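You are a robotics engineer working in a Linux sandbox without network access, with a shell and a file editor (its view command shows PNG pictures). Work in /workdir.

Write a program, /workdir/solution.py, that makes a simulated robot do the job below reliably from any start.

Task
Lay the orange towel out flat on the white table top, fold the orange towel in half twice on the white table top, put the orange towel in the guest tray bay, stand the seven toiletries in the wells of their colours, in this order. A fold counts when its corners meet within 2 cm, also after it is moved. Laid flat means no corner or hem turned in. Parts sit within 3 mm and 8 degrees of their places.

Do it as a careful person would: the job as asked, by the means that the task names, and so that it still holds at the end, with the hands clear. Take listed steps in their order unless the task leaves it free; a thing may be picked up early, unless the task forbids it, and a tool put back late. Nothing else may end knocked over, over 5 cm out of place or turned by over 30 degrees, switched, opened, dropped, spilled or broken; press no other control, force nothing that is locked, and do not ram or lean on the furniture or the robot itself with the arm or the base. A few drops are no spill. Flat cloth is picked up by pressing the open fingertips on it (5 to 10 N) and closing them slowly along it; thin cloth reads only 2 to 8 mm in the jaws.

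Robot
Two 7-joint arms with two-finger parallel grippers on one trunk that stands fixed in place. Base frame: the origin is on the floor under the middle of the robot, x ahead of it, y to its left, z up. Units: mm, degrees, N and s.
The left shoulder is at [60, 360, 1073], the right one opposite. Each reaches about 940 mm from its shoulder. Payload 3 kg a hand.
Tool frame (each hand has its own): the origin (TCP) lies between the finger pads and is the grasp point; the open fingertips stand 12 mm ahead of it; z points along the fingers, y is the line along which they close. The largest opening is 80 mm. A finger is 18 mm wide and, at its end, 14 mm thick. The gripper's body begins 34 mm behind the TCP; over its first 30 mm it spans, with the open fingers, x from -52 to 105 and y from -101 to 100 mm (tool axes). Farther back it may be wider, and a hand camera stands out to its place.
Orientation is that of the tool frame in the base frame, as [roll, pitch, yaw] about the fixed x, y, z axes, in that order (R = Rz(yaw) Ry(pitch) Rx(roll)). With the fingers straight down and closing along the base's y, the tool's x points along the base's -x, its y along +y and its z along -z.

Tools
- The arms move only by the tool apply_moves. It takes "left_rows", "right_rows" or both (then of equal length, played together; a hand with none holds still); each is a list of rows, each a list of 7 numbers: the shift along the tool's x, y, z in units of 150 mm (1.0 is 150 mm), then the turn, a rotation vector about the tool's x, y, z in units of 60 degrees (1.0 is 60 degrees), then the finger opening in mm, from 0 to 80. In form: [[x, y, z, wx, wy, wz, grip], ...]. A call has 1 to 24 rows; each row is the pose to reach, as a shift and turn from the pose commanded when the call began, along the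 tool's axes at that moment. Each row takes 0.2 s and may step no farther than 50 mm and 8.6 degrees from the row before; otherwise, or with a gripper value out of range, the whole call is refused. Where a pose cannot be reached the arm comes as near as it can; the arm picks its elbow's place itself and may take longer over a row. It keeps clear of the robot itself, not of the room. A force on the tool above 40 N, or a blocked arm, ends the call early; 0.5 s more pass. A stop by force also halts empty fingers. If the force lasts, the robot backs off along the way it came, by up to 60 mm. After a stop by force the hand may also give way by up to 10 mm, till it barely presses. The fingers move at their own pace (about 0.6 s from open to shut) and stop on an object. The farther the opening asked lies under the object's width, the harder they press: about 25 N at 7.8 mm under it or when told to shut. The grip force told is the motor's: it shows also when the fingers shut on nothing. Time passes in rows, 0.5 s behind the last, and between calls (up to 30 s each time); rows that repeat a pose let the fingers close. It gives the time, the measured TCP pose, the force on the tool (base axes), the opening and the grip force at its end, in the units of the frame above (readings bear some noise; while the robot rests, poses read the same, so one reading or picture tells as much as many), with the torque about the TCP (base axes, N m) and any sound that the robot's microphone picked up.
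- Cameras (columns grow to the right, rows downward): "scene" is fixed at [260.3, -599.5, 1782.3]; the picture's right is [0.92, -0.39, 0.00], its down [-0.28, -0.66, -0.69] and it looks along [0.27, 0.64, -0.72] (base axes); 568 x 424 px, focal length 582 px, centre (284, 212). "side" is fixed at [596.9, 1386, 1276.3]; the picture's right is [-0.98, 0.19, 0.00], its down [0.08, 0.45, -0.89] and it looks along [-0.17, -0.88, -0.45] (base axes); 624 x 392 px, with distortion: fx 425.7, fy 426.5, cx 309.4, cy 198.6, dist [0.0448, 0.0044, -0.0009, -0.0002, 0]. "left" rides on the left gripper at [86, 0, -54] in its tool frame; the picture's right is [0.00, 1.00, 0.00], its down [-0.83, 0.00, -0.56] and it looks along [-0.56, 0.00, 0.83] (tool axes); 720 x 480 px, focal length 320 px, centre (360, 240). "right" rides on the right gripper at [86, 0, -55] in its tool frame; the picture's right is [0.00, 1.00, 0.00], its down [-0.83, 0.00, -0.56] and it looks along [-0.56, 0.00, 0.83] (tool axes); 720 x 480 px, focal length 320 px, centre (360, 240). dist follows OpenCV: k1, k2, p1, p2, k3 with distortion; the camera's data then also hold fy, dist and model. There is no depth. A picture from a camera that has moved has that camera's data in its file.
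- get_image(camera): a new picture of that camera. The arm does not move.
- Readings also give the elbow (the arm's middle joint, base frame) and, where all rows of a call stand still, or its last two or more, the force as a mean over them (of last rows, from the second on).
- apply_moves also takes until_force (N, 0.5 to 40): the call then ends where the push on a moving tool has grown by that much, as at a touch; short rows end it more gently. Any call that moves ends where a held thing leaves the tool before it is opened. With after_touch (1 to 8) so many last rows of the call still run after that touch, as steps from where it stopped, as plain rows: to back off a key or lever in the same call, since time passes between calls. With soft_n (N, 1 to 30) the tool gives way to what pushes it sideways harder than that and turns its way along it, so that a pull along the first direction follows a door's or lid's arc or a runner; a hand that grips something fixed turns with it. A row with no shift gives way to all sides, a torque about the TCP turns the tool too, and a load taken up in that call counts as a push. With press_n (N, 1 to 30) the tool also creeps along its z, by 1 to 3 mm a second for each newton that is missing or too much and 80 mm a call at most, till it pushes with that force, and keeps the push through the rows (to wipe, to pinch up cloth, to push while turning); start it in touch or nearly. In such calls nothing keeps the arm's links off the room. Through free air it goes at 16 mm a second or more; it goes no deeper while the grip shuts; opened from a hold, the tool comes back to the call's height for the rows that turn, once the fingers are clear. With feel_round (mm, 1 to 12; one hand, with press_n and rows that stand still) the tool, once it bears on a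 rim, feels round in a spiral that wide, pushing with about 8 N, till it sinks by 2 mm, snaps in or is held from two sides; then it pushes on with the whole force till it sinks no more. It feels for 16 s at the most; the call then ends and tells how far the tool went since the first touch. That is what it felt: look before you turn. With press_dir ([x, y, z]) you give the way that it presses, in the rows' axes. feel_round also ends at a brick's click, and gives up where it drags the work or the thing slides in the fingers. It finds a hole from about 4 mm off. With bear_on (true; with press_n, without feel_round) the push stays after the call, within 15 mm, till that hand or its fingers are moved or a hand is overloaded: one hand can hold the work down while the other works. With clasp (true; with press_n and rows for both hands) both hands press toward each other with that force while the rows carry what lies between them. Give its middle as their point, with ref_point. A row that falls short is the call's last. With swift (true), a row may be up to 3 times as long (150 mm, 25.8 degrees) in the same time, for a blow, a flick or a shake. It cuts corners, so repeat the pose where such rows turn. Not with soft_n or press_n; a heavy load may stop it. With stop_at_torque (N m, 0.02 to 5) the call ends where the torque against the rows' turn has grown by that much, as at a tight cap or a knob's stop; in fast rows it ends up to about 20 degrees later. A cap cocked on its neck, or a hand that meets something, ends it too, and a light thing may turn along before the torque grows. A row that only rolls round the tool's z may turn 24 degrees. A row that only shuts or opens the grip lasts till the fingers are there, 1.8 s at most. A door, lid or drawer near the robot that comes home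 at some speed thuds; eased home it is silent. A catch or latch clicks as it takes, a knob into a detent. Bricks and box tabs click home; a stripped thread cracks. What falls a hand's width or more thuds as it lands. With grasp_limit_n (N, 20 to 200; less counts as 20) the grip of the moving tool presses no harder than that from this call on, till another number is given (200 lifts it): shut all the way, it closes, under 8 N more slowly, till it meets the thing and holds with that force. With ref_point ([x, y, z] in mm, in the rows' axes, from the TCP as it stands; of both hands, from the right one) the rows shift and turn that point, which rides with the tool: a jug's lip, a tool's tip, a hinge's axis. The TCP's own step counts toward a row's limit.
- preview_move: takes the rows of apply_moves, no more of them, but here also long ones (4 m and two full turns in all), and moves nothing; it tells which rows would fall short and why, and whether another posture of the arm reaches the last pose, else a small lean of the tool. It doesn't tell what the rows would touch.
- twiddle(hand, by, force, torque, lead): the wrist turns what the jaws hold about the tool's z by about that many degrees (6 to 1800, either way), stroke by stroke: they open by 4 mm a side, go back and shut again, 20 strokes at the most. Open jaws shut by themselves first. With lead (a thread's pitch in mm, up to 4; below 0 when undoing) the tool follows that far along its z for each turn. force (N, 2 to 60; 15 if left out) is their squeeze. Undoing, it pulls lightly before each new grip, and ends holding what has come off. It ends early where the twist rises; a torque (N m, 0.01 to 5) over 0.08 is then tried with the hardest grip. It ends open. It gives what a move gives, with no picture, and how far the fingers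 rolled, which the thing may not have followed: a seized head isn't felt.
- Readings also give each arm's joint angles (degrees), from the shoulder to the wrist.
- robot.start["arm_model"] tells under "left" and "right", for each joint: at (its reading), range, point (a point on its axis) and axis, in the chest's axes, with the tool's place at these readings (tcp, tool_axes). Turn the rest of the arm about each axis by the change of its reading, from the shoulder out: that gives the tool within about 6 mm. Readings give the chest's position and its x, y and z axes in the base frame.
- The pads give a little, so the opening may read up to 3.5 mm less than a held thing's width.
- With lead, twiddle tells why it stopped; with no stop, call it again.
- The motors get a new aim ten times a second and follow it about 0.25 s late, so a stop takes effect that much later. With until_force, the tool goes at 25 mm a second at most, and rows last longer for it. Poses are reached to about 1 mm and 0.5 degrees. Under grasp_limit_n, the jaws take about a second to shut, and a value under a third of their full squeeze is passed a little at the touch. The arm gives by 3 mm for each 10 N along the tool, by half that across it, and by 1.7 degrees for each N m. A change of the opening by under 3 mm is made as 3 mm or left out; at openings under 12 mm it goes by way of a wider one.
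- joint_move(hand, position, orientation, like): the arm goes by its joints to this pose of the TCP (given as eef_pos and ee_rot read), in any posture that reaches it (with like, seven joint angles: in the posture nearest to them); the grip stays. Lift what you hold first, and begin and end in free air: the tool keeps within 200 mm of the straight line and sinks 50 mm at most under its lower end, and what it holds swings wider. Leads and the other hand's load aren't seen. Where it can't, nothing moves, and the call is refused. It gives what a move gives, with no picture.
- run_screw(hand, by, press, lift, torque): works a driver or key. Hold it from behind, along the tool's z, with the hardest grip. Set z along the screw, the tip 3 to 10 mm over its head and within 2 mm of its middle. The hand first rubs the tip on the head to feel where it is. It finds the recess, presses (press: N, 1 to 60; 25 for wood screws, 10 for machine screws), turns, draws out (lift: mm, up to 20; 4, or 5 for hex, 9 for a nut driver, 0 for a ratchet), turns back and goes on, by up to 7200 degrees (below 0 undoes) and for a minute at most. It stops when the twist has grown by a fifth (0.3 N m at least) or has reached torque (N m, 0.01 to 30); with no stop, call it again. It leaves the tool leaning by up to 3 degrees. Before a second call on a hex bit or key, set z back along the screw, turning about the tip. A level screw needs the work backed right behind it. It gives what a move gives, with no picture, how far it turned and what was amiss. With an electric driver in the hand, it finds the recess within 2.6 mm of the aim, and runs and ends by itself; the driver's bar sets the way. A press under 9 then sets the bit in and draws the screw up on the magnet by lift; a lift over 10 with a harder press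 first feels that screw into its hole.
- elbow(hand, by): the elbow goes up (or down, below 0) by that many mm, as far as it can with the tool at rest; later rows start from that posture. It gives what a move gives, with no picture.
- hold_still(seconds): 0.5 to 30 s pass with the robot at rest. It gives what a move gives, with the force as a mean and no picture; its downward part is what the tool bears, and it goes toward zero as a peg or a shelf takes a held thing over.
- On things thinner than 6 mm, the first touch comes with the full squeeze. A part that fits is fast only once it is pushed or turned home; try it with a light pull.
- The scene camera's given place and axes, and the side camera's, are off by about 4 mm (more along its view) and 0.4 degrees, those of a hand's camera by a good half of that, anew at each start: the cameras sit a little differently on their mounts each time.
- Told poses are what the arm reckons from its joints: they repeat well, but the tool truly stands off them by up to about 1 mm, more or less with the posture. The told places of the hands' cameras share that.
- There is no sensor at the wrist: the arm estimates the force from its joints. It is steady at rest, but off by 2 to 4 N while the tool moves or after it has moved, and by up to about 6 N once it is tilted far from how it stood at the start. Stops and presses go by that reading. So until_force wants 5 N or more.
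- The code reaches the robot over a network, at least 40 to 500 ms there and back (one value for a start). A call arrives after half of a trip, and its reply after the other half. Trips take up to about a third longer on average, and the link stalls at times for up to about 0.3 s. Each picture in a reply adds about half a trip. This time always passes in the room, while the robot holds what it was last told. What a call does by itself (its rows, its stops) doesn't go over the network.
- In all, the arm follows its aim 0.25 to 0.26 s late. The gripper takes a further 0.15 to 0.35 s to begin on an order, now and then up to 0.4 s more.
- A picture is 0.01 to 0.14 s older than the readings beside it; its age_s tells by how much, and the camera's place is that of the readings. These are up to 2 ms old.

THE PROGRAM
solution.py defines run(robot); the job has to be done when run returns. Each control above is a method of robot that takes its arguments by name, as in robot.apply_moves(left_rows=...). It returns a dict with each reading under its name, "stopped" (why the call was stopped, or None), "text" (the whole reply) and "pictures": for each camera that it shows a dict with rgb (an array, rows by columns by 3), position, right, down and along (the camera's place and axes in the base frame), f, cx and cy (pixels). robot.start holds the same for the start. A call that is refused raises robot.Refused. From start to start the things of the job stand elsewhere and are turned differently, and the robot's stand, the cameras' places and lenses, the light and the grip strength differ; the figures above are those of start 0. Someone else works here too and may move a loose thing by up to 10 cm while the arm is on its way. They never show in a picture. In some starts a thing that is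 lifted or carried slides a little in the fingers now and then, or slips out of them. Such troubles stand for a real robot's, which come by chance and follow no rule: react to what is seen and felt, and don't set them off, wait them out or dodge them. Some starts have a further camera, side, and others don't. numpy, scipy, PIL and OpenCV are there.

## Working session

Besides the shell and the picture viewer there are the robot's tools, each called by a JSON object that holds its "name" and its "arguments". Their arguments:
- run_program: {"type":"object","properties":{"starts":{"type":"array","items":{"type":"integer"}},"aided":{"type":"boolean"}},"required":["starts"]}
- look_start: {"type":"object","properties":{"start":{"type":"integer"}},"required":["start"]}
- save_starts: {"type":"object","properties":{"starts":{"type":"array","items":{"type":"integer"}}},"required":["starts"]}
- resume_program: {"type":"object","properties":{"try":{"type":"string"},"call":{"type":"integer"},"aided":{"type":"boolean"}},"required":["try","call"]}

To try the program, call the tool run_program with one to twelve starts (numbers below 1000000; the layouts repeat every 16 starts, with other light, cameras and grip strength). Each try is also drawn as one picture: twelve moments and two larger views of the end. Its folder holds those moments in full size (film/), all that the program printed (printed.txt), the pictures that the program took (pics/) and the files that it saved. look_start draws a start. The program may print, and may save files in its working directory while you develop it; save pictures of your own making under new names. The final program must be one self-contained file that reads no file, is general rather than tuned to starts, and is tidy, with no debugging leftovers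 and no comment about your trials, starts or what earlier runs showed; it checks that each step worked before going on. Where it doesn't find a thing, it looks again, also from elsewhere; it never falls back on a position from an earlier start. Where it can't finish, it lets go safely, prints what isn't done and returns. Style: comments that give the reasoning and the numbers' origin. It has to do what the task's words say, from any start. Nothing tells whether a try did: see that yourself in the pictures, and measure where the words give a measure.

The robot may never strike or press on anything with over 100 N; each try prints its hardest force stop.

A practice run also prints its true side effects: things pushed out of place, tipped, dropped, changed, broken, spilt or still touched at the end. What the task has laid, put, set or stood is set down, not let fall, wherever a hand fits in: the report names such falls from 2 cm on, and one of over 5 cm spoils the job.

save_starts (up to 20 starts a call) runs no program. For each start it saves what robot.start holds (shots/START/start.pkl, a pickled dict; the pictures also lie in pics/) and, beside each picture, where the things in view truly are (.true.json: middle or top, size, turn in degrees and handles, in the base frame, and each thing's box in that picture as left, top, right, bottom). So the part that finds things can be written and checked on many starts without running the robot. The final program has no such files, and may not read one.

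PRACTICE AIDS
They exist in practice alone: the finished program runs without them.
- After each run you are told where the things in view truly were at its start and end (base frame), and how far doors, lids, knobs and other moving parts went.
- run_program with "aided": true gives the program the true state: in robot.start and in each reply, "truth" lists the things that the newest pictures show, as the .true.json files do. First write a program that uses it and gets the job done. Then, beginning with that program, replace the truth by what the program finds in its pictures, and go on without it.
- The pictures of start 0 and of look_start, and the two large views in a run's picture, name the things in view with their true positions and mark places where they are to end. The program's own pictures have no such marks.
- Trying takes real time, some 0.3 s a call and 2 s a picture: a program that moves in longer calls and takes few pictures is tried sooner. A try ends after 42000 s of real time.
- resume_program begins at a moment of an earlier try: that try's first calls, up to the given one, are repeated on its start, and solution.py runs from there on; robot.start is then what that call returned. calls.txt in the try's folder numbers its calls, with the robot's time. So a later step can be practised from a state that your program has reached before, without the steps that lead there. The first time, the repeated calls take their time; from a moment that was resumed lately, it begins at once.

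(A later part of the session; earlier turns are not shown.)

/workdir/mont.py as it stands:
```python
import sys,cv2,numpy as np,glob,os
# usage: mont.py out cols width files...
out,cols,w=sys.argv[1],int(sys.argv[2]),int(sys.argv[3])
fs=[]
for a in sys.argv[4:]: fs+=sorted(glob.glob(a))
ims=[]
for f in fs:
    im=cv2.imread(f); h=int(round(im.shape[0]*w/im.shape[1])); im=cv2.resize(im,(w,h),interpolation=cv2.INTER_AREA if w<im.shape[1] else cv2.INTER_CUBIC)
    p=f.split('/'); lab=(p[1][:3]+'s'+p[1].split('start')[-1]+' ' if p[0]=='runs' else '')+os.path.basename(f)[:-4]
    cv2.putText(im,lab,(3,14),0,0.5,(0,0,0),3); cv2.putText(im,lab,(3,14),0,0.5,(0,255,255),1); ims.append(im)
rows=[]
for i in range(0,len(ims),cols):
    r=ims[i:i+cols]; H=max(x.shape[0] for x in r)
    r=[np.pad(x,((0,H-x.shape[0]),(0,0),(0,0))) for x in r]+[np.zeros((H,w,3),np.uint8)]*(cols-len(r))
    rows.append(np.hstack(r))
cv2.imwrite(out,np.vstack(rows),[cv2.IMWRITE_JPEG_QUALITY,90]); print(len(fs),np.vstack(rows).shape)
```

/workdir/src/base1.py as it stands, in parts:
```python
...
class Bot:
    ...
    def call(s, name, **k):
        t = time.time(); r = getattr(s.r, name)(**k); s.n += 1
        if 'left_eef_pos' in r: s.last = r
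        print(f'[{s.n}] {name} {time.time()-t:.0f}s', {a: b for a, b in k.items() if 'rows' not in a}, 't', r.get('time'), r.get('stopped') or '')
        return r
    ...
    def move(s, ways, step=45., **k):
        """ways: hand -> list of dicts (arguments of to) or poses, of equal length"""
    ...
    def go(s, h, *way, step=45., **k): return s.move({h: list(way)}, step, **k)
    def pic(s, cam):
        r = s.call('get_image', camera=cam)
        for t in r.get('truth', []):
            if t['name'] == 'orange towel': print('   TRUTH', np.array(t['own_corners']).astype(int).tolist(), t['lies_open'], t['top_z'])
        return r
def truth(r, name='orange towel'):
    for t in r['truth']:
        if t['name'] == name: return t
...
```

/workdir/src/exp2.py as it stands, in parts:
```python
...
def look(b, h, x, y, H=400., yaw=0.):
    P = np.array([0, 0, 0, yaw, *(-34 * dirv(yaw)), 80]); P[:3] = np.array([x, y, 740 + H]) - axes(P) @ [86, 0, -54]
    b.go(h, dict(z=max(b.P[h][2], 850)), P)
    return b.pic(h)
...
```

View /workdir/v/m.jpg

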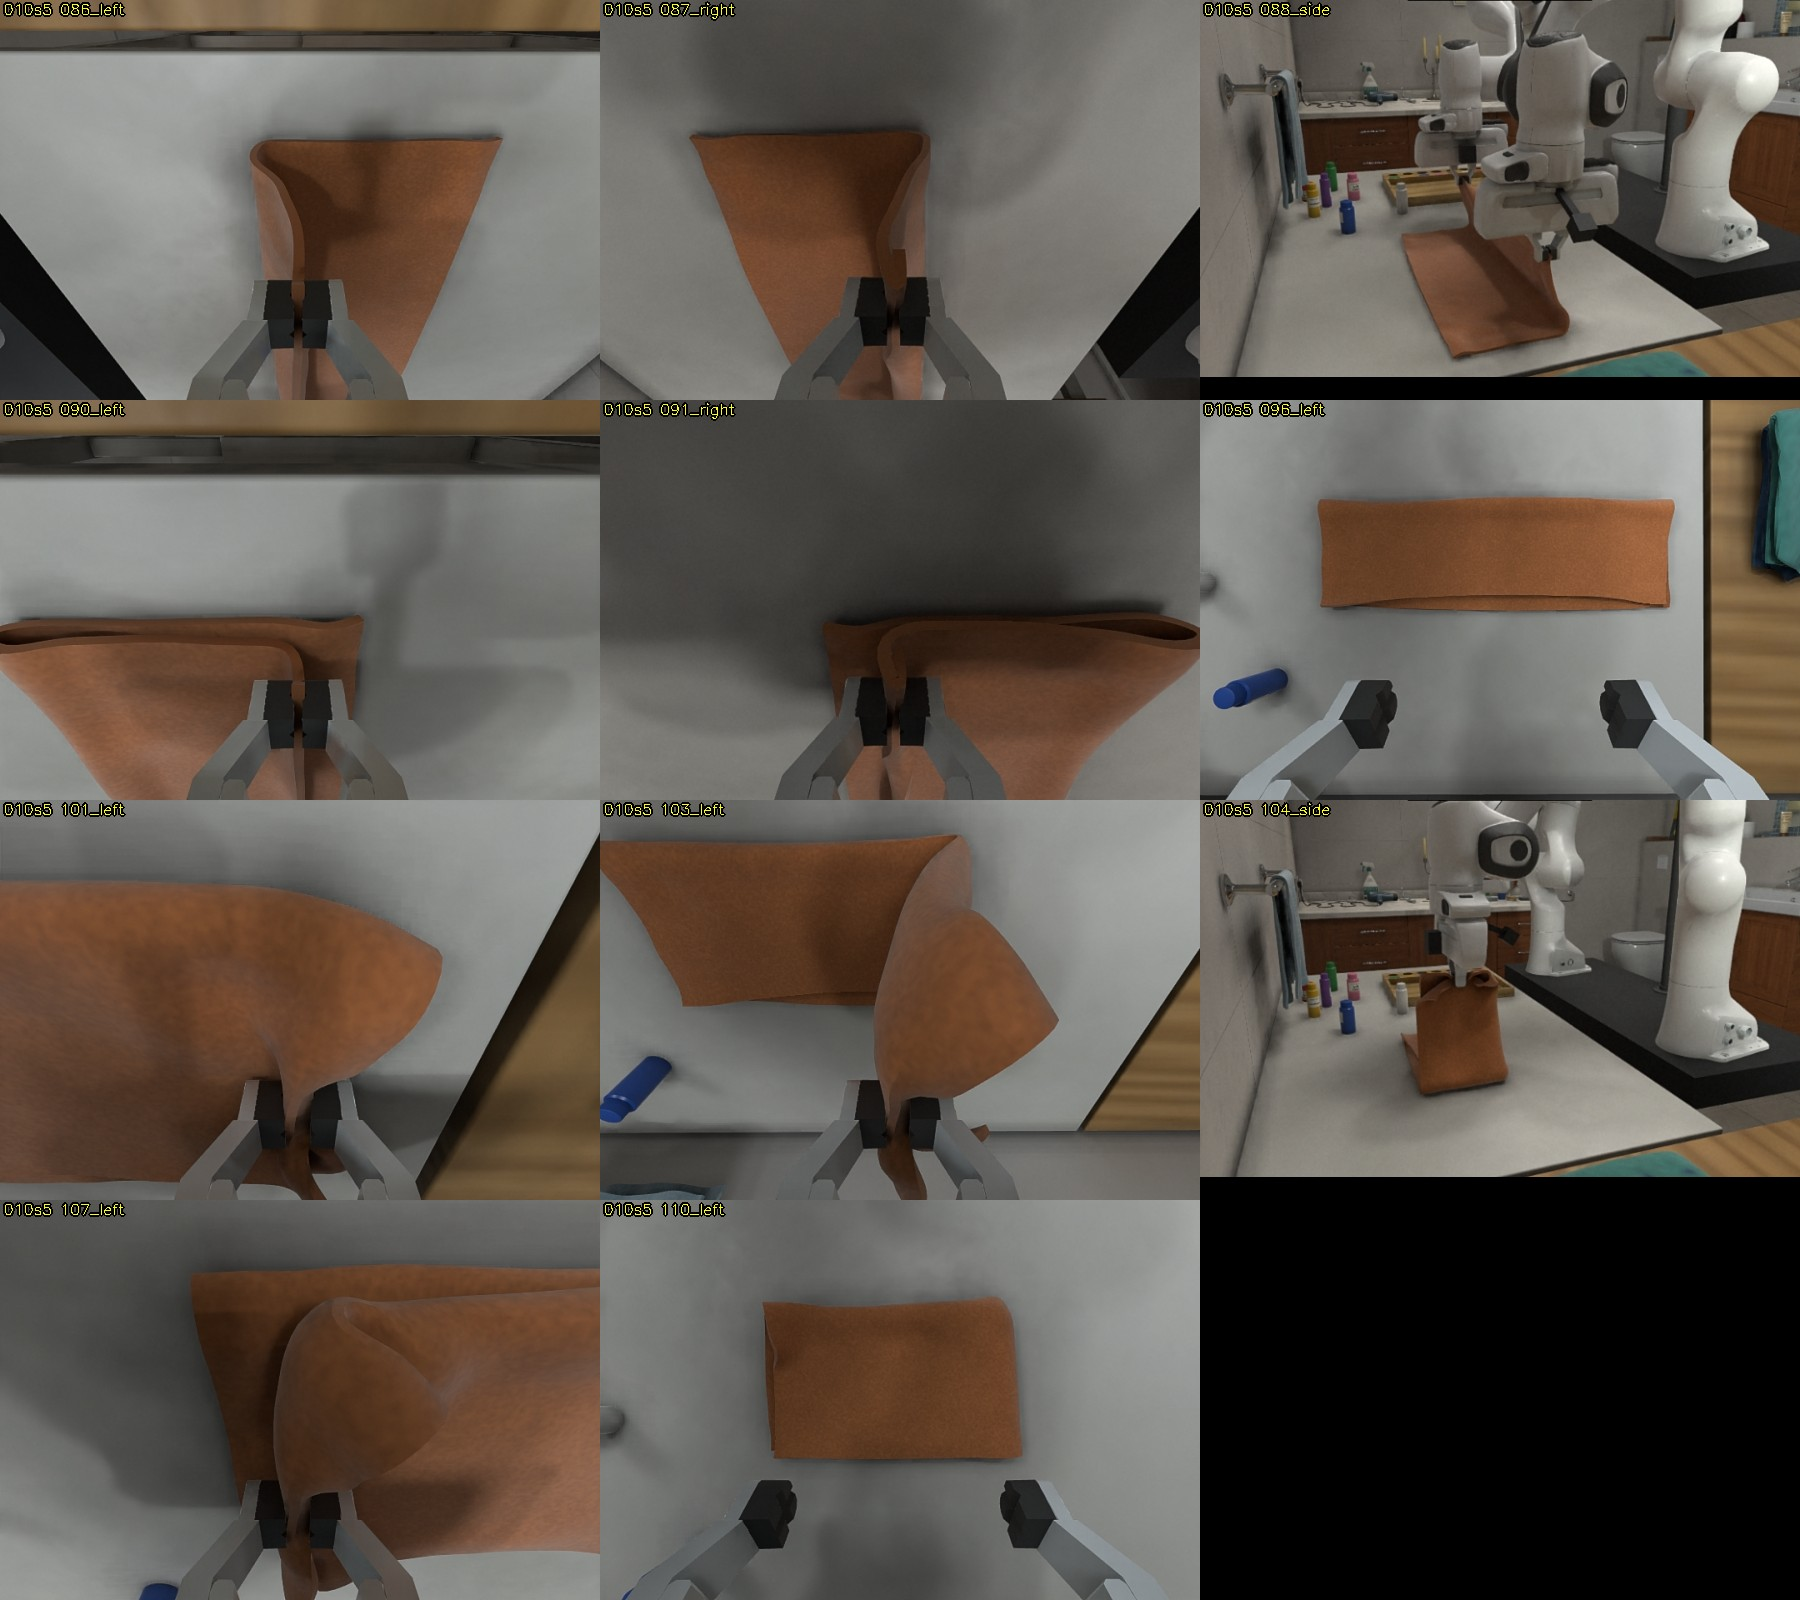

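```bash
cd /workdir; cat src/base1.py src/see0.py src/exp2.py > solution.py; cat >> solution.py <<'E'

def corners(b, h='left'): return np.array(truth(b.pic(h))['own_corners'], float)[:, :2]
def run(robot):
    b = Bot(robot)
    tx, ty = 565, 40
    b.go('left', dict(xy=(556, 480), z=900, yaw=-90, lean=(0, -25), g=80))
    h = 'right'; w = 72; z = 768
    q = np.array([556, 118 + 22.])
    b.go(h, dict(xy=q, z=z + 70, yaw=180, g=w), dict(z=z + 35), dict(z=z + 15), dict(z=z + 7), dict(z=z + 3), dict(z=z + 1))
    b.go(h, dict(g=w), dict(g=w), press_n=7)
    b.go(h, *[dict(xy=q + [0, (w - g) / 2], g=g) for g in np.linspace(w, 14, 8)[1:]], dict(g=0), press_n=7)
    b.pic('right'); K = corners(b)
    y0 = b.P[h][1]
    b.go(h, dict(xy=(556, y0 + 10), z=800), dict(xy=(556, y0 + 130), z=950), dict(xy=(556, y0 + 190), z=1030), step=30)
    b.pic('right'); b.pic('side')
    b.go('left', dict(xy=(450, 480), z=1000, yaw=0))
    bx, by = 440, -218
    b.go(h, dict(xy=(556, 100), z=1060, yaw=150), dict(xy=(bx + 125, by), z=1040, yaw=90), step=30)
    b.call('hold_still', seconds=1)
    b.pic('right'); b.pic('side')
    b.go(h, dict(xy=(bx + 122, by), z=985), dict(xy=(bx + 90, by), z=950), dict(xy=(bx - 70, by), z=810), dict(xy=(bx - 90, by), z=792), step=20)
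    b.pic('right')
    b.go(h, dict(g=45), dict(z=810), dict(z=860))
    r = look(b, h, bx + 30, by, 280)
    b.call('hold_still', seconds=.5)
    # the gripper's shape
    b.move({'right': [dict(xy=(450, -150), z=1000, yaw=90, lean=(0, 0), g=80)], 'left': [dict(xy=(450, 200), z=1050, yaw=-90, lean=(0, -50))]})
    for yaw in (90, 0, 180):
        b.go('right', dict(yaw=yaw)); b.pic('left')
E
```

```text
(no output)
```

{"name": "resume_program", "arguments": {"try": "010_start5", "call": 82, "aided": true}}

```text
start 5: the program ran to its end; ended at 218 s after 27 calls; force stops 0; side effects: none; picture: runs/011_start5/film.png
truly, at the start (base frame, mm): orange towel middle [497.0, 103.0, 764.0], its own corners [[428.0, 78.0, 743.0], [514.0, -4.0, 743.0], [567.0, 233.0, 743.0], [391.0, 96.0, 743.0]], 24% lying open; white table top top [565.0, 40.0, 740.0], turned -90.0 degrees; guest tray bay top [440.0, -218.0, 746.0], turned -90.0 degrees; green shampoo miniature middle [753.0, -338.0, 782.0], turned -30.0 degrees; yellow conditioner miniature middle [803.0, -104.0, 782.0], turned -153.0 degrees; blue shower gel miniature middle [732.0, 40.0, 777.0], turned 66.0 degrees; pink body lotion miniature middle [702.0, -223.0, 777.0], turned -153.0 degrees; purple bath foam miniature middle [773.0, -182.0, 785.0], turned -51.0 degrees; white hand wash miniature middle [596.0, -59.0, 779.0], turned -47.0 degrees; red face cream pot middle [818.0, -257.0, 765.0], turned 159.0 degrees; bamboo guest tray middle [440.0, -250.0, 753.0], turned -90.0 degrees; hand towel middle [832.0, -6.0, 965.0], its own corners [[837.0, -146.0, 828.0], [844.0, 135.0, 835.0], [824.0, 127.0, 853.0], [824.0, -144.0, 859.0]], 8% lying open
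truly, at the end (base frame, mm): orange towel middle [470.0, -181.0, 765.0], its own corners [[637.0, -61.0, 743.0], [633.0, -69.0, 743.0], [303.0, -322.0, 771.0], [311.0, -322.0, 784.0]], 35% lying open; white table top top [565.0, 40.0, 740.0], turned -90.0 degrees; guest tray bay top [440.0, -218.0, 746.0], turned -90.0 degrees; green shampoo miniature middle [753.0, -338.0, 782.0], turned -30.0 degrees; yellow conditioner miniature middle [803.0, -104.0, 782.0], turned -153.0 degrees; blue shower gel miniature middle [732.0, 40.0, 777.0], turned 66.0 degrees; pink body lotion miniature middle [702.0, -223.0, 777.0], turned -153.0 degrees; purple bath foam miniature middle [773.0, -182.0, 785.0], turned -51.0 degrees; red face cream pot middle [818.0, -257.0, 765.0], turned 159.0 degrees; bamboo guest tray middle [440.0, -250.0, 753.0], turned -90.0 degrees; hand towel middle [832.0, -6.0, 965.0], its own corners [[837.0, -146.0, 828.0], [844.0, 135.0, 835.0], [824.0, 127.0, 853.0], [824.0, -144.0, 859.0]], 8% lying open
[10] apply_moves 32s {} t 187.3 
     left [450.9, 480.3, 1000.5, 0.2, 0.1, 0.1] F [1.2, -1.1, 0.5] gap 79.9 0.1 [-145, 29, 128, 148, -28, 54, 5]
[11] apply_moves 23s {} t 191.9 
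     right [564.8, -233.0, 1055.7, 90.0, -3.0, -4.5] F [0.5, 1.2, 0.2] gap 6.8 31.8 [3, -2, 12, 122, -4, 64, -73]
[12] hold_still 10s {'seconds': 1} t 193.5 
[13] get_image 1s {'camera': 'right'} t None 
   TRUTH [[639, -50, 743], [639, -58, 744], [526, -263, 1042], [529, -282, 1043]] 0.24 1074.0
[14] get_image 2s {'camera': 'side'} t None 
   TRUTH [[639, -50, 743], [639, -58, 744], [526, -263, 1042], [529, -282, 1043]] 0.23 1074.0
[15] apply_moves 26s {} t 198.2 
     right [336.5, -249.8, 820.8, 89.8, -2.9, -4.5] F [0.1, 0.1, 0.5] gap 6.8 32.0 [6, -3, 16, 171, -8, 16, -60]
[16] get_image 1s {'camera': 'right'} t None 
   TRUTH [[640, -55, 743], [636, -65, 743], [302, -290, 811], [309, -306, 808]] 0.33 839.0
[17] apply_moves 6s {} t 200.2 
     right [340.5, -244.2, 888.4, 89.8, -4.7, -5.2] F [-1.3, -1.0, -1.1] gap 44.8 0.0 [12, -19, 14, 169, 3, 36, -68]
[18] apply_moves 2s {} t 203.8 
     right [504.1, -241.1, 946.9, -1.7, -37.0, -3.6] F [-1.3, 0.7, -1.0] gap 79.9 0.0 [4, 17, 10, 114, 2, 86, 15]
[19] get_image 1s {'camera': 'right'} t None 
   TRUTH [[637, -61, 743], [633, -69, 743], [303, -322, 771], [311, -322, 784]] 0.35 813.0
[20] hold_still 1s {'seconds': 0.5} t 205.1 
[21] apply_moves 3s {} t 208.7 
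     right [447.3, -166.9, 1017.3, 89.8, -2.9, -4.5] F [0.0, -0.1, -1.6] gap 79.9 0.1 [10, -14, 17, 141, 2, 57, -64]
     left [450.7, 200.1, 1049.6, -90.0, 0.1, -50.0] F [-0.2, -2.6, 0.7] gap 79.9 0.1 [-101, 64, 106, 155, -18, 38, -64]
[22] apply_moves 1s {} t 209.5 
     right [447.4, -167.2, 1017.2, 89.7, -3.0, -4.4] F [0.5, -0.7, -1.4] gap 79.9 0.1 [10, -14, 17, 141, 2, 57, -64]
[23] get_image 1s {'camera': 'left'} t None 
   TRUTH [[637, -61, 743], [633, -69, 743], [303, -322, 771], [311, -322, 784]] 0.35 813.0
[24] apply_moves 2s {} t 212.6 
     right [447.4, -167.2, 1017.4, -0.3, -2.9, -4.2] F [-0.6, -0.8, 0.1] gap 79.9 0.2 [1, -15, 26, 141, 5, 57, 23]
[25] get_image 1s {'camera': 'left'} t None 
   TRUTH [[637, -61, 743], [633, -69, 743], [303, -322, 771], [311, -322, 784]] 0.35 813.0
[26] apply_moves 3s {} t 218.2 
     right [447.4, -167.0, 1017.0, 180.0, -3.1, -4.4] F [-0.5, -0.1, 0.3] gap 79.9 0.0 [22, -13, 6, 141, -2, 57, -152]
[27] get_image 0s {'camera': 'left'} t None 
   TRUTH [[637, -61, 743], [633, -69, 743], [303, -322, 771], [311, -322, 784]] 0.35 813.0
```

```bash
cd /workdir; head -24 runs/011_start5/printed.txt | cut -c1-120; python3 mont.py v/m.jpg 3 600 $(ls runs/011_start5/pics/*.png | tail -11)
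```

```text
[1] apply_moves 3s {} t 169.8 
     left [556.6, 480.4, 900.3, -89.9, 0.3, -25.0] F [0.5, -1.4, 0.3] gap 79.9 0.1 [2, 14, -23, 128, 37, 54, -136]
[2] apply_moves 7s {} t 174.6 
     right [556.2, 139.8, 770.0, 179.9, 0.1, 0.3] F [1.0, -0.6, 1.0] gap 72.5 0.5 [26, 54, 23, 86, -27, 45, -120]
[3] apply_moves 6s {'press_n': 7} t 175.6 
     right [556.2, 140.3, 766.6, 180.0, 0.1, 0.1] F [-2.7, -0.6, 1.9] gap 72.4 0.2 [26, 55, 23, 86, -27, 45, -120]
[4] apply_moves 15s {'press_n': 7} t 178.0 
     right [557.4, 168.9, 765.7, 180.2, 0.2, 0.0] F [2.1, -1.6, 6.8] gap 7.7 34.9 [29, 59, 23, 78, -27, 48, -120]
[5] get_image 1s {'camera': 'right'} t None 
   TRUTH [[619, 120, 744], [622, 120, 754], [591, 125, 774], [606, 125, 778]] 0.25 789.0
[6] get_image 2s {'camera': 'left'} t None 
   TRUTH [[619, 120, 744], [622, 120, 754], [591, 125, 774], [606, 125, 778]] 0.25 789.0
[7] apply_moves 18s {} t 181.3 
     right [555.9, 342.0, 1003.1, 179.9, 14.0, 20.2] F [0.2, -1.6, -3.0] gap 7.0 32.8 [41, 56, 27, 54, -27, 50, -115]
[8] get_image 1s {'camera': 'right'} t None 
   TRUTH [[624, 118, 745], [626, 119, 756], [597, 301, 1003], [612, 303, 1008]] 0.26 1023.0
[9] get_image 1s {'camera': 'side'} t None 
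   TRUTH [[624, 118, 745], [626, 119, 756], [597, 301, 1003], [612, 302, 1008]] 0.26 1023.0
[10] apply_moves 32s {} t 187.3 
     left [450.9, 480.3, 1000.5, 0.2, 0.1, 0.1] F [1.2, -1.1, 0.5] gap 79.9 0.1 [-145, 29, 128, 148, -28, 54, 5]
[11] apply_moves 23s {} t 191.9 
     right [564.8, -233.0, 1055.7, 90.0, -3.0, -4.5] F [0.5, 1.2, 0.2] gap 6.8 31.8 [3, -2, 12, 122, -4, 64, -73]
[12] hold_still 10s {'seconds': 1} t 193.5 
[13] get_image 1s {'camera': 'right'} t None 
11 (1600, 1800, 3)
```

View /workdir/v/m.jpg

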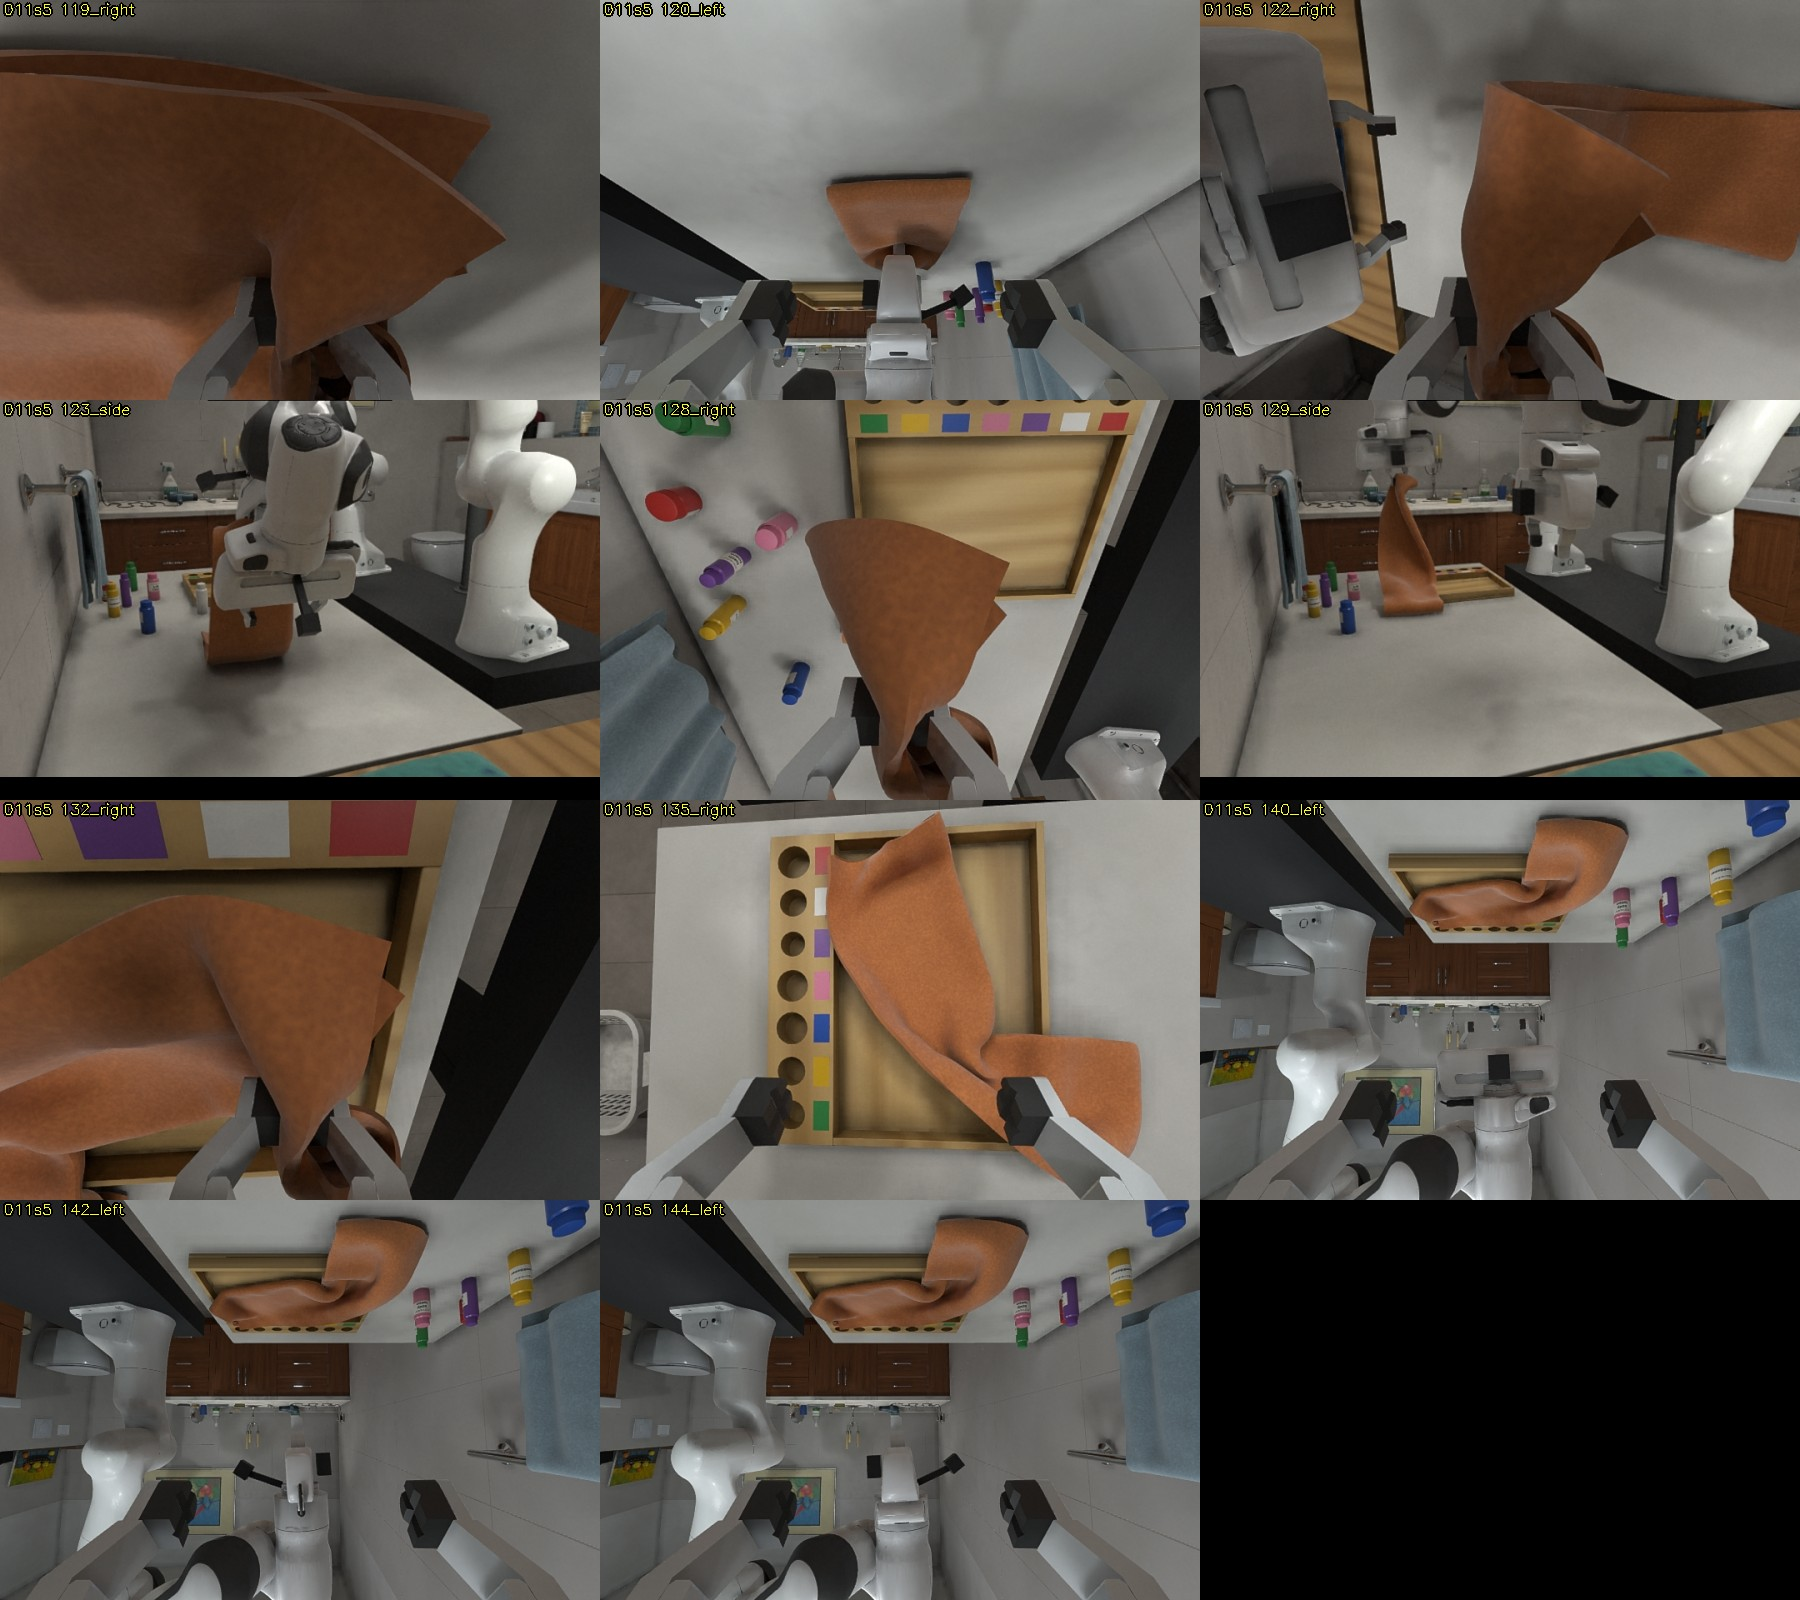

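```bash
cd /workdir && ls && cat src/base1.py && cat src/see0.py && cat src/exp2.py && cat dev.py
```

```text
dev.py
mont.py
pics
runs
shots
solution.py
src
start0
t1.py
v
import time, json, pickle, itertools
import numpy as np, cv2
from scipy import ndimage as ndi
from scipy.spatial.transform import Rotation as Rot
HANDS = ('left', 'right')
SH = {'left': np.array([60., 360, 1073]), 'right': np.array([60., -360, 1073])}
def ang(v): return np.degrees(np.arctan2(v[1], v[0]))
def unit(v): return np.array(v, float) / np.linalg.norm(v)
def dirv(a): return np.array([np.cos(np.radians(a)), np.sin(np.radians(a))])
def wrap(a, mid=0.): return (a - mid + 180) % 360 - 180 + mid
# pose = [x, y, z, yaw, lean_x, lean_y, grip]; lean: where the fingers point, in degrees from straight down
def axes(P):
    return Rot.from_rotvec([P[5], -P[4], 0], degrees=True).as_matrix() @ Rot.from_euler('z', P[3], degrees=True).as_matrix() @ np.diag([-1., 1, -1])
def pose_of(r, h):
    R = Rot.from_euler('xyz', r[h + '_ee_rot'], degrees=True).as_matrix(); z = R[:, 2]; p = np.array(r[h + '_eef_pos'])
    s = np.hypot(z[0], z[1]); lean = z[:2] / max(s, 1e-9) * np.degrees(np.arctan2(s, -z[2]))
    x = Rot.from_rotvec([-lean[1], lean[0], 0], degrees=True).apply(R[:, 0])
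    return np.array([*p, wrap(ang(-x), mid_yaw(h, p)), *lean, 0.])
def mid_yaw(h, p): return ang(np.array(p[:2]) - SH[h][:2]) + (-45 if h == 'left' else 45)
def lean_for(h, p):
    d = np.array(p[:3], float) - SH[h]; u = unit(d[:2])
    for t in sorted(range(-40, 61, 2), key=abs):
        z = np.array([*(np.sin(np.radians(t)) * u), -np.cos(np.radians(t))]); w = d - 207 * z
        if 235 < np.linalg.norm(w - 88 * unit(w - (w @ z) * z)) < 700: break
    return t * u
def yaw_for(h, p, yaw):
    return wrap(yaw, mid_yaw(h, p)) if abs(wrap(yaw - mid_yaw(h, p))) < 140 else wrap(yaw + 180, mid_yaw(h, p))
class Bot:
    def __init__(s, robot):
        s.r = robot; s.last = robot.start if 'left_eef_pos' in robot.start else robot.hold_still(seconds=.5); s.n = 0; s.P = {}
        for h in HANDS:
            s.P[h] = pose_of(s.last, h); g = s.last[h + '_finger_gap']
            s.P[h][6] = 0 if s.last[h + '_gripper_force'] > 10 else min(80, max(0, round(g)))
    def sync(s, h):
        g = s.P[h][6]; s.P[h] = pose_of(s.last, h); s.P[h][6] = g
    def call(s, name, **k):
        t = time.time(); r = getattr(s.r, name)(**k); s.n += 1
        if 'left_eef_pos' in r: s.last = r
        print(f'[{s.n}] {name} {time.time()-t:.0f}s', {a: b for a, b in k.items() if 'rows' not in a}, 't', r.get('time'), r.get('stopped') or '')
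        return r
    def state(s, h):
        r = s.last
        print('    ', h, pose_of(r, h)[:6].round(1).tolist(), 'F', r[h + '_ft_force'], 'gap', r[h + '_finger_gap'], r[h + '_gripper_force'], np.round(r[h+'_joint angles']).astype(int).tolist())
    def to(s, h, xy=None, z=None, yaw=None, lean=None, g=None, P=None):
        P = (s.P[h] if P is None else P).copy()
        if xy is not None: P[:2] = xy[:2]
        if z is not None: P[2] = z
        if yaw is not None: P[3] = yaw
        if g is not None: P[6] = g
        if lean is not None: P[4:6] = lean
        elif xy is not None or z is not None: P[4:6] = lean_for(h, P)
        return P
    def move(s, ways, step=45., **k):
        """ways: hand -> list of dicts (arguments of to) or poses, of equal length"""
        rows = {h: [] for h in ways}; cur = {h: s.P[h] for h in ways}
        for i in range(len(next(iter(ways.values())))):
            new = {h: s.to(h, P=cur[h], **w[i]) if isinstance(w[i], dict) else np.array(w[i], float) for h, w in ways.items()}
            n = int(np.ceil(max(max(1, np.linalg.norm((new[h] - cur[h])[:3]) / step, np.linalg.norm((new[h] - cur[h])[3:6]) / 7.8) for h in ways)))
            for h in ways: rows[h] += [cur[h] + (new[h] - cur[h]) * j / n for j in range(1, n + 1)]
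            cur = new
        for i in range(0, len(rows[h]), 24):
            a = {}
            for h, v in rows.items():
                R0 = axes(s.P[h])
                a[h + '_rows'] = [[*map(float, R0.T @ (P - s.P[h])[:3] / 150), *map(float, Rot.from_matrix(R0.T @ axes(P)).as_rotvec(degrees=True) / 60), float(np.clip(P[6], 0, 80))] for P in v[i:i + 24]]
            r = s.call('apply_moves', **a, **k)
            for h, v in rows.items():
                s.P[h] = v[i:i + 24][-1].copy()
                if r['stopped'] or 'press_n' in k: s.sync(h)
                s.state(h)
            if r['stopped']: break
        return r
    def go(s, h, *way, step=45., **k): return s.move({h: list(way)}, step, **k)
    def pic(s, cam):
        r = s.call('get_image', camera=cam)
        for t in r.get('truth', []):
            if t['name'] == 'orange towel': print('   TRUTH', np.array(t['own_corners']).astype(int).tolist(), t['lies_open'], t['top_z'])
        return r
def truth(r, name='orange towel'):
    for t in r['truth']:
        if t['name'] == name: return t
def look(b, h, x, y, H=400., yaw=0.):
    P = np.array([0, 0, 0, yaw, *(-34 * dirv(yaw)), 0]); P[:3] = np.array([x, y, 740 + H]) - axes(P) @ [86, 0, -54]
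    b.go(h, dict(z=max(b.P[h][2], 850)), P)
    return b.pic(h)
def view(b, h, x, y, tx, ty, name, H=430):
    r = look(b, h, x, y, H)
    T = Top(r['pictures'][h], (tx - 330, tx + 150, ty - 130, ty + 588))
    T.truth = np.array(truth(r)['own_corners'])
    T.draw(name + '.png', T.truth)
    print(name, T.area, [(k['p'].round().tolist(), round(k['angle'])) for k in T.corners()])
    return T
def pinch(b, spots, w=40., z=755.5, n=7):
    b.move({h: [dict(xy=q, z=z + 70, yaw=yaw, g=w), dict(z=z + 8), dict(z=z + 1)] for h, (q, yaw) in spots.items()})
    b.move({h: [dict(g=g) for g in (w, w, w, 0, 0)] for h in spots}, press_n=n)

from scipy import ndimage as ndi
def project(p, X):
    d = np.asarray(X, float) - p['position']; z = np.maximum(d @ p['along'], 1e-3)
    return np.stack([p['cx'] + p['f'] * (d @ p['right']) / z, p['cy'] + p['f'] * (d @ p['down']) / z], -1)
def balanced(p):
    im = p['rgb'].astype(np.float32); s = im[::4, ::4].reshape(-1, 3)
    v = s.max(1); sat = 1 - s.min(1) / (v + 1)
    w = np.median(s[(sat < .25) & (v >= np.percentile(v[sat < .25], 50))], 0)
    return im / w
class Top:
    def __init__(s, p, box, z=743.):
        s.o = np.array([box[0], box[2]], float)
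        X, Y = np.meshgrid(np.arange(box[0], box[1], 1.), np.arange(box[2], box[3], 1.), indexing='ij')
        uv = project(p, np.stack([X, Y, np.full(X.shape, z)], -1)).astype(np.float32) - .5
        s.im = cv2.remap(balanced(p).astype(np.float32), uv[..., 0], uv[..., 1], cv2.INTER_LINEAR)
        hsv = cv2.cvtColor(cv2.GaussianBlur(s.im, (0, 0), .8), cv2.COLOR_RGB2HSV)
        m = ((hsv[..., 0] > 10) & (hsv[..., 0] < 29) & (hsv[..., 1] > .3)).astype(np.uint8)
        m = cv2.morphologyEx(m, cv2.MORPH_OPEN, np.ones((3, 3)))
        lab, n = ndi.label(m); s.mask = ndi.binary_fill_holes(lab == 1 + np.argmax(np.bincount(lab.ravel())[1:]))
        c = max(cv2.findContours(s.mask.astype(np.uint8), cv2.RETR_EXTERNAL, cv2.CHAIN_APPROX_NONE)[0], key=len)[:, 0, ::-1].astype(float)
        c = ndi.gaussian_filter1d(c, 1.2, axis=0, mode='wrap'); c = np.vstack([c, c[:1]])
        if np.sum(c[:-1, 0] * c[1:, 1] - c[1:, 0] * c[:-1, 1]) < 0: c = c[::-1]
        t = np.r_[0, np.cumsum(np.linalg.norm(np.diff(c, axis=0), axis=1))]; q = np.arange(0, t[-1], 1.)
        s.c = np.stack([np.interp(q, t, c[:, 0]), np.interp(q, t, c[:, 1])], 1) + s.o
        s.area = s.mask.sum(); s.centre = np.argwhere(s.mask).mean(0) + s.o
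    def corners(s, arm=35):
        c = s.c; n = len(c); a = np.roll(c, arm, 0) - c; b = np.roll(c, -arm, 0) - c
        an = np.degrees(np.arctan2(b[:, 0] * a[:, 1] - b[:, 1] * a[:, 0], (a * b).sum(1))) % 360
        out = []
        for i in np.nonzero((an == ndi.minimum_filter1d(an, 41, mode='wrap')) & (an < 135))[0]:
            ua, ub = unit(a[i]), unit(b[i])
            out.append(dict(i=i, p=c[i], angle=an[i], u=unit(ua + ub), ua=ua, ub=ub))
        return out
    def edge(s, p, q):
        """share of the line p-q along which a step in brightness runs"""
        L = np.linalg.norm(q - p); u = (q - p) / L; nn = np.array([-u[1], u[0]])
        t = np.arange(20, L - 20, 1.); o = np.arange(-30, 31, 1.)
        P = (p + t[:, None, None] * u + o[None, :, None] * nn - s.o).astype(np.float32)
        g = np.log(cv2.remap(s.im[..., 0] + s.im[..., 2], P[..., 1], P[..., 0], cv2.INTER_LINEAR) + .02)
        g = np.abs(ndi.gaussian_filter(g, (5, 1.2), order=(0, 1)))
        acc = np.zeros(len(o)); 
        for row in np.minimum(g[::4] / .03, 1): acc = ndi.maximum_filter1d(acc, 3) + row
        return acc.max() / len(g[::4])
    def draw(s, name, pts=()):
        im = np.ascontiguousarray(np.clip(s.im * 200, 0, 255).astype(np.uint8)[..., ::-1])
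        for k in s.corners():
            v = tuple((k['p'] - s.o)[::-1].astype(int).tolist()); cv2.circle(im, v, 6, (0, 255, 0), 1); cv2.putText(im, '%.0f' % k['angle'], v, 0, .5, (255, 0, 0))
        for q in pts: cv2.circle(im, tuple((np.array(q[:2]) - s.o)[::-1].astype(int).tolist()), 2, (255, 0, 255), -1)
        cv2.imwrite(name, im)

def hem(b, spots, w=50., z=755.5, n=7):
    b.move({h: [dict(z=max(b.P[h][2], z + 70)), dict(xy=q, z=z + 70, yaw=yaw, g=w), dict(z=z + 35), dict(z=z + 15), dict(z=z + 7), dict(z=z + 3), dict(z=z + 1)] for h, (q, yaw) in spots.items()})
    for h in spots: b.move({h: [dict(g=g) for g in (w, w, 0, 0)]}, press_n=n)
def look(b, h, x, y, H=400., yaw=0.):
    P = np.array([0, 0, 0, yaw, *(-34 * dirv(yaw)), 80]); P[:3] = np.array([x, y, 740 + H]) - axes(P) @ [86, 0, -54]
    b.go(h, dict(z=max(b.P[h][2], 850)), P)
    return b.pic(h)
def view(b, h, x, y, tx, ty, name, H=430):
    r = look(b, h, x, y, H)
    T = Top(r['pictures'][h], (tx - 330, tx + 150, ty - 430, ty + 588))
    T.truth = np.array(truth(r)['own_corners'])
    T.draw(name + '.png', T.truth)
    print(name, T.area, [(k['p'].round().tolist(), round(k['angle'])) for k in T.corners()])
    return T
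def hem_spots(A, B, inward, side=22, inset=12):
    """A left corner, B right corner"""
    e = unit(A - B); n = np.array([e[1], -e[0]]); n = n if n @ inward > 0 else -n
    return {'left': (A - side * e + inset * n, wrap(ang(-e), -90)), 'right': (B + side * e + inset * n, wrap(ang(e), 90))}
def park(b): b.go('right', dict(z=max(b.P['right'][2], 880)), dict(xy=(400, -100), z=1000, yaw=60))
import json,cv2,numpy as np,pickle,glob,os
def load(f):
    d=json.load(open(f[:-4]+'.json')); d={k:(np.array(v) if isinstance(v,list) else v) for k,v in d.items()}
    d['rgb']=cv2.imread(f)[:,:,::-1].copy(); return d
def things(s):
    T={}
    for f in glob.glob(f'shots/{s}/pics/*.true.json'):
        for t in json.load(open(f))['things']: T[t['name']]=t
    return T
def proj(p,X):
    d=np.asarray(X,float)-p['position']; z=d@p['along']
    return np.stack([p['cx']+p['f']*(d@p['right'])/z,p['cy']+p['f']*(d@p['down'])/z],-1)
def ortho(p,x0,x1,y0,y1,z=743,s=1.):
    X,Y=np.meshgrid(np.arange(x0,x1,s),np.arange(y0,y1,s),indexing='ij')
    uv=proj(p,np.stack([X,Y,np.full(X.shape,z)],-1)).astype(np.float32)-.5
    return cv2.remap(p['rgb'],uv[...,0],uv[...,1],cv2.INTER_CUBIC)
```

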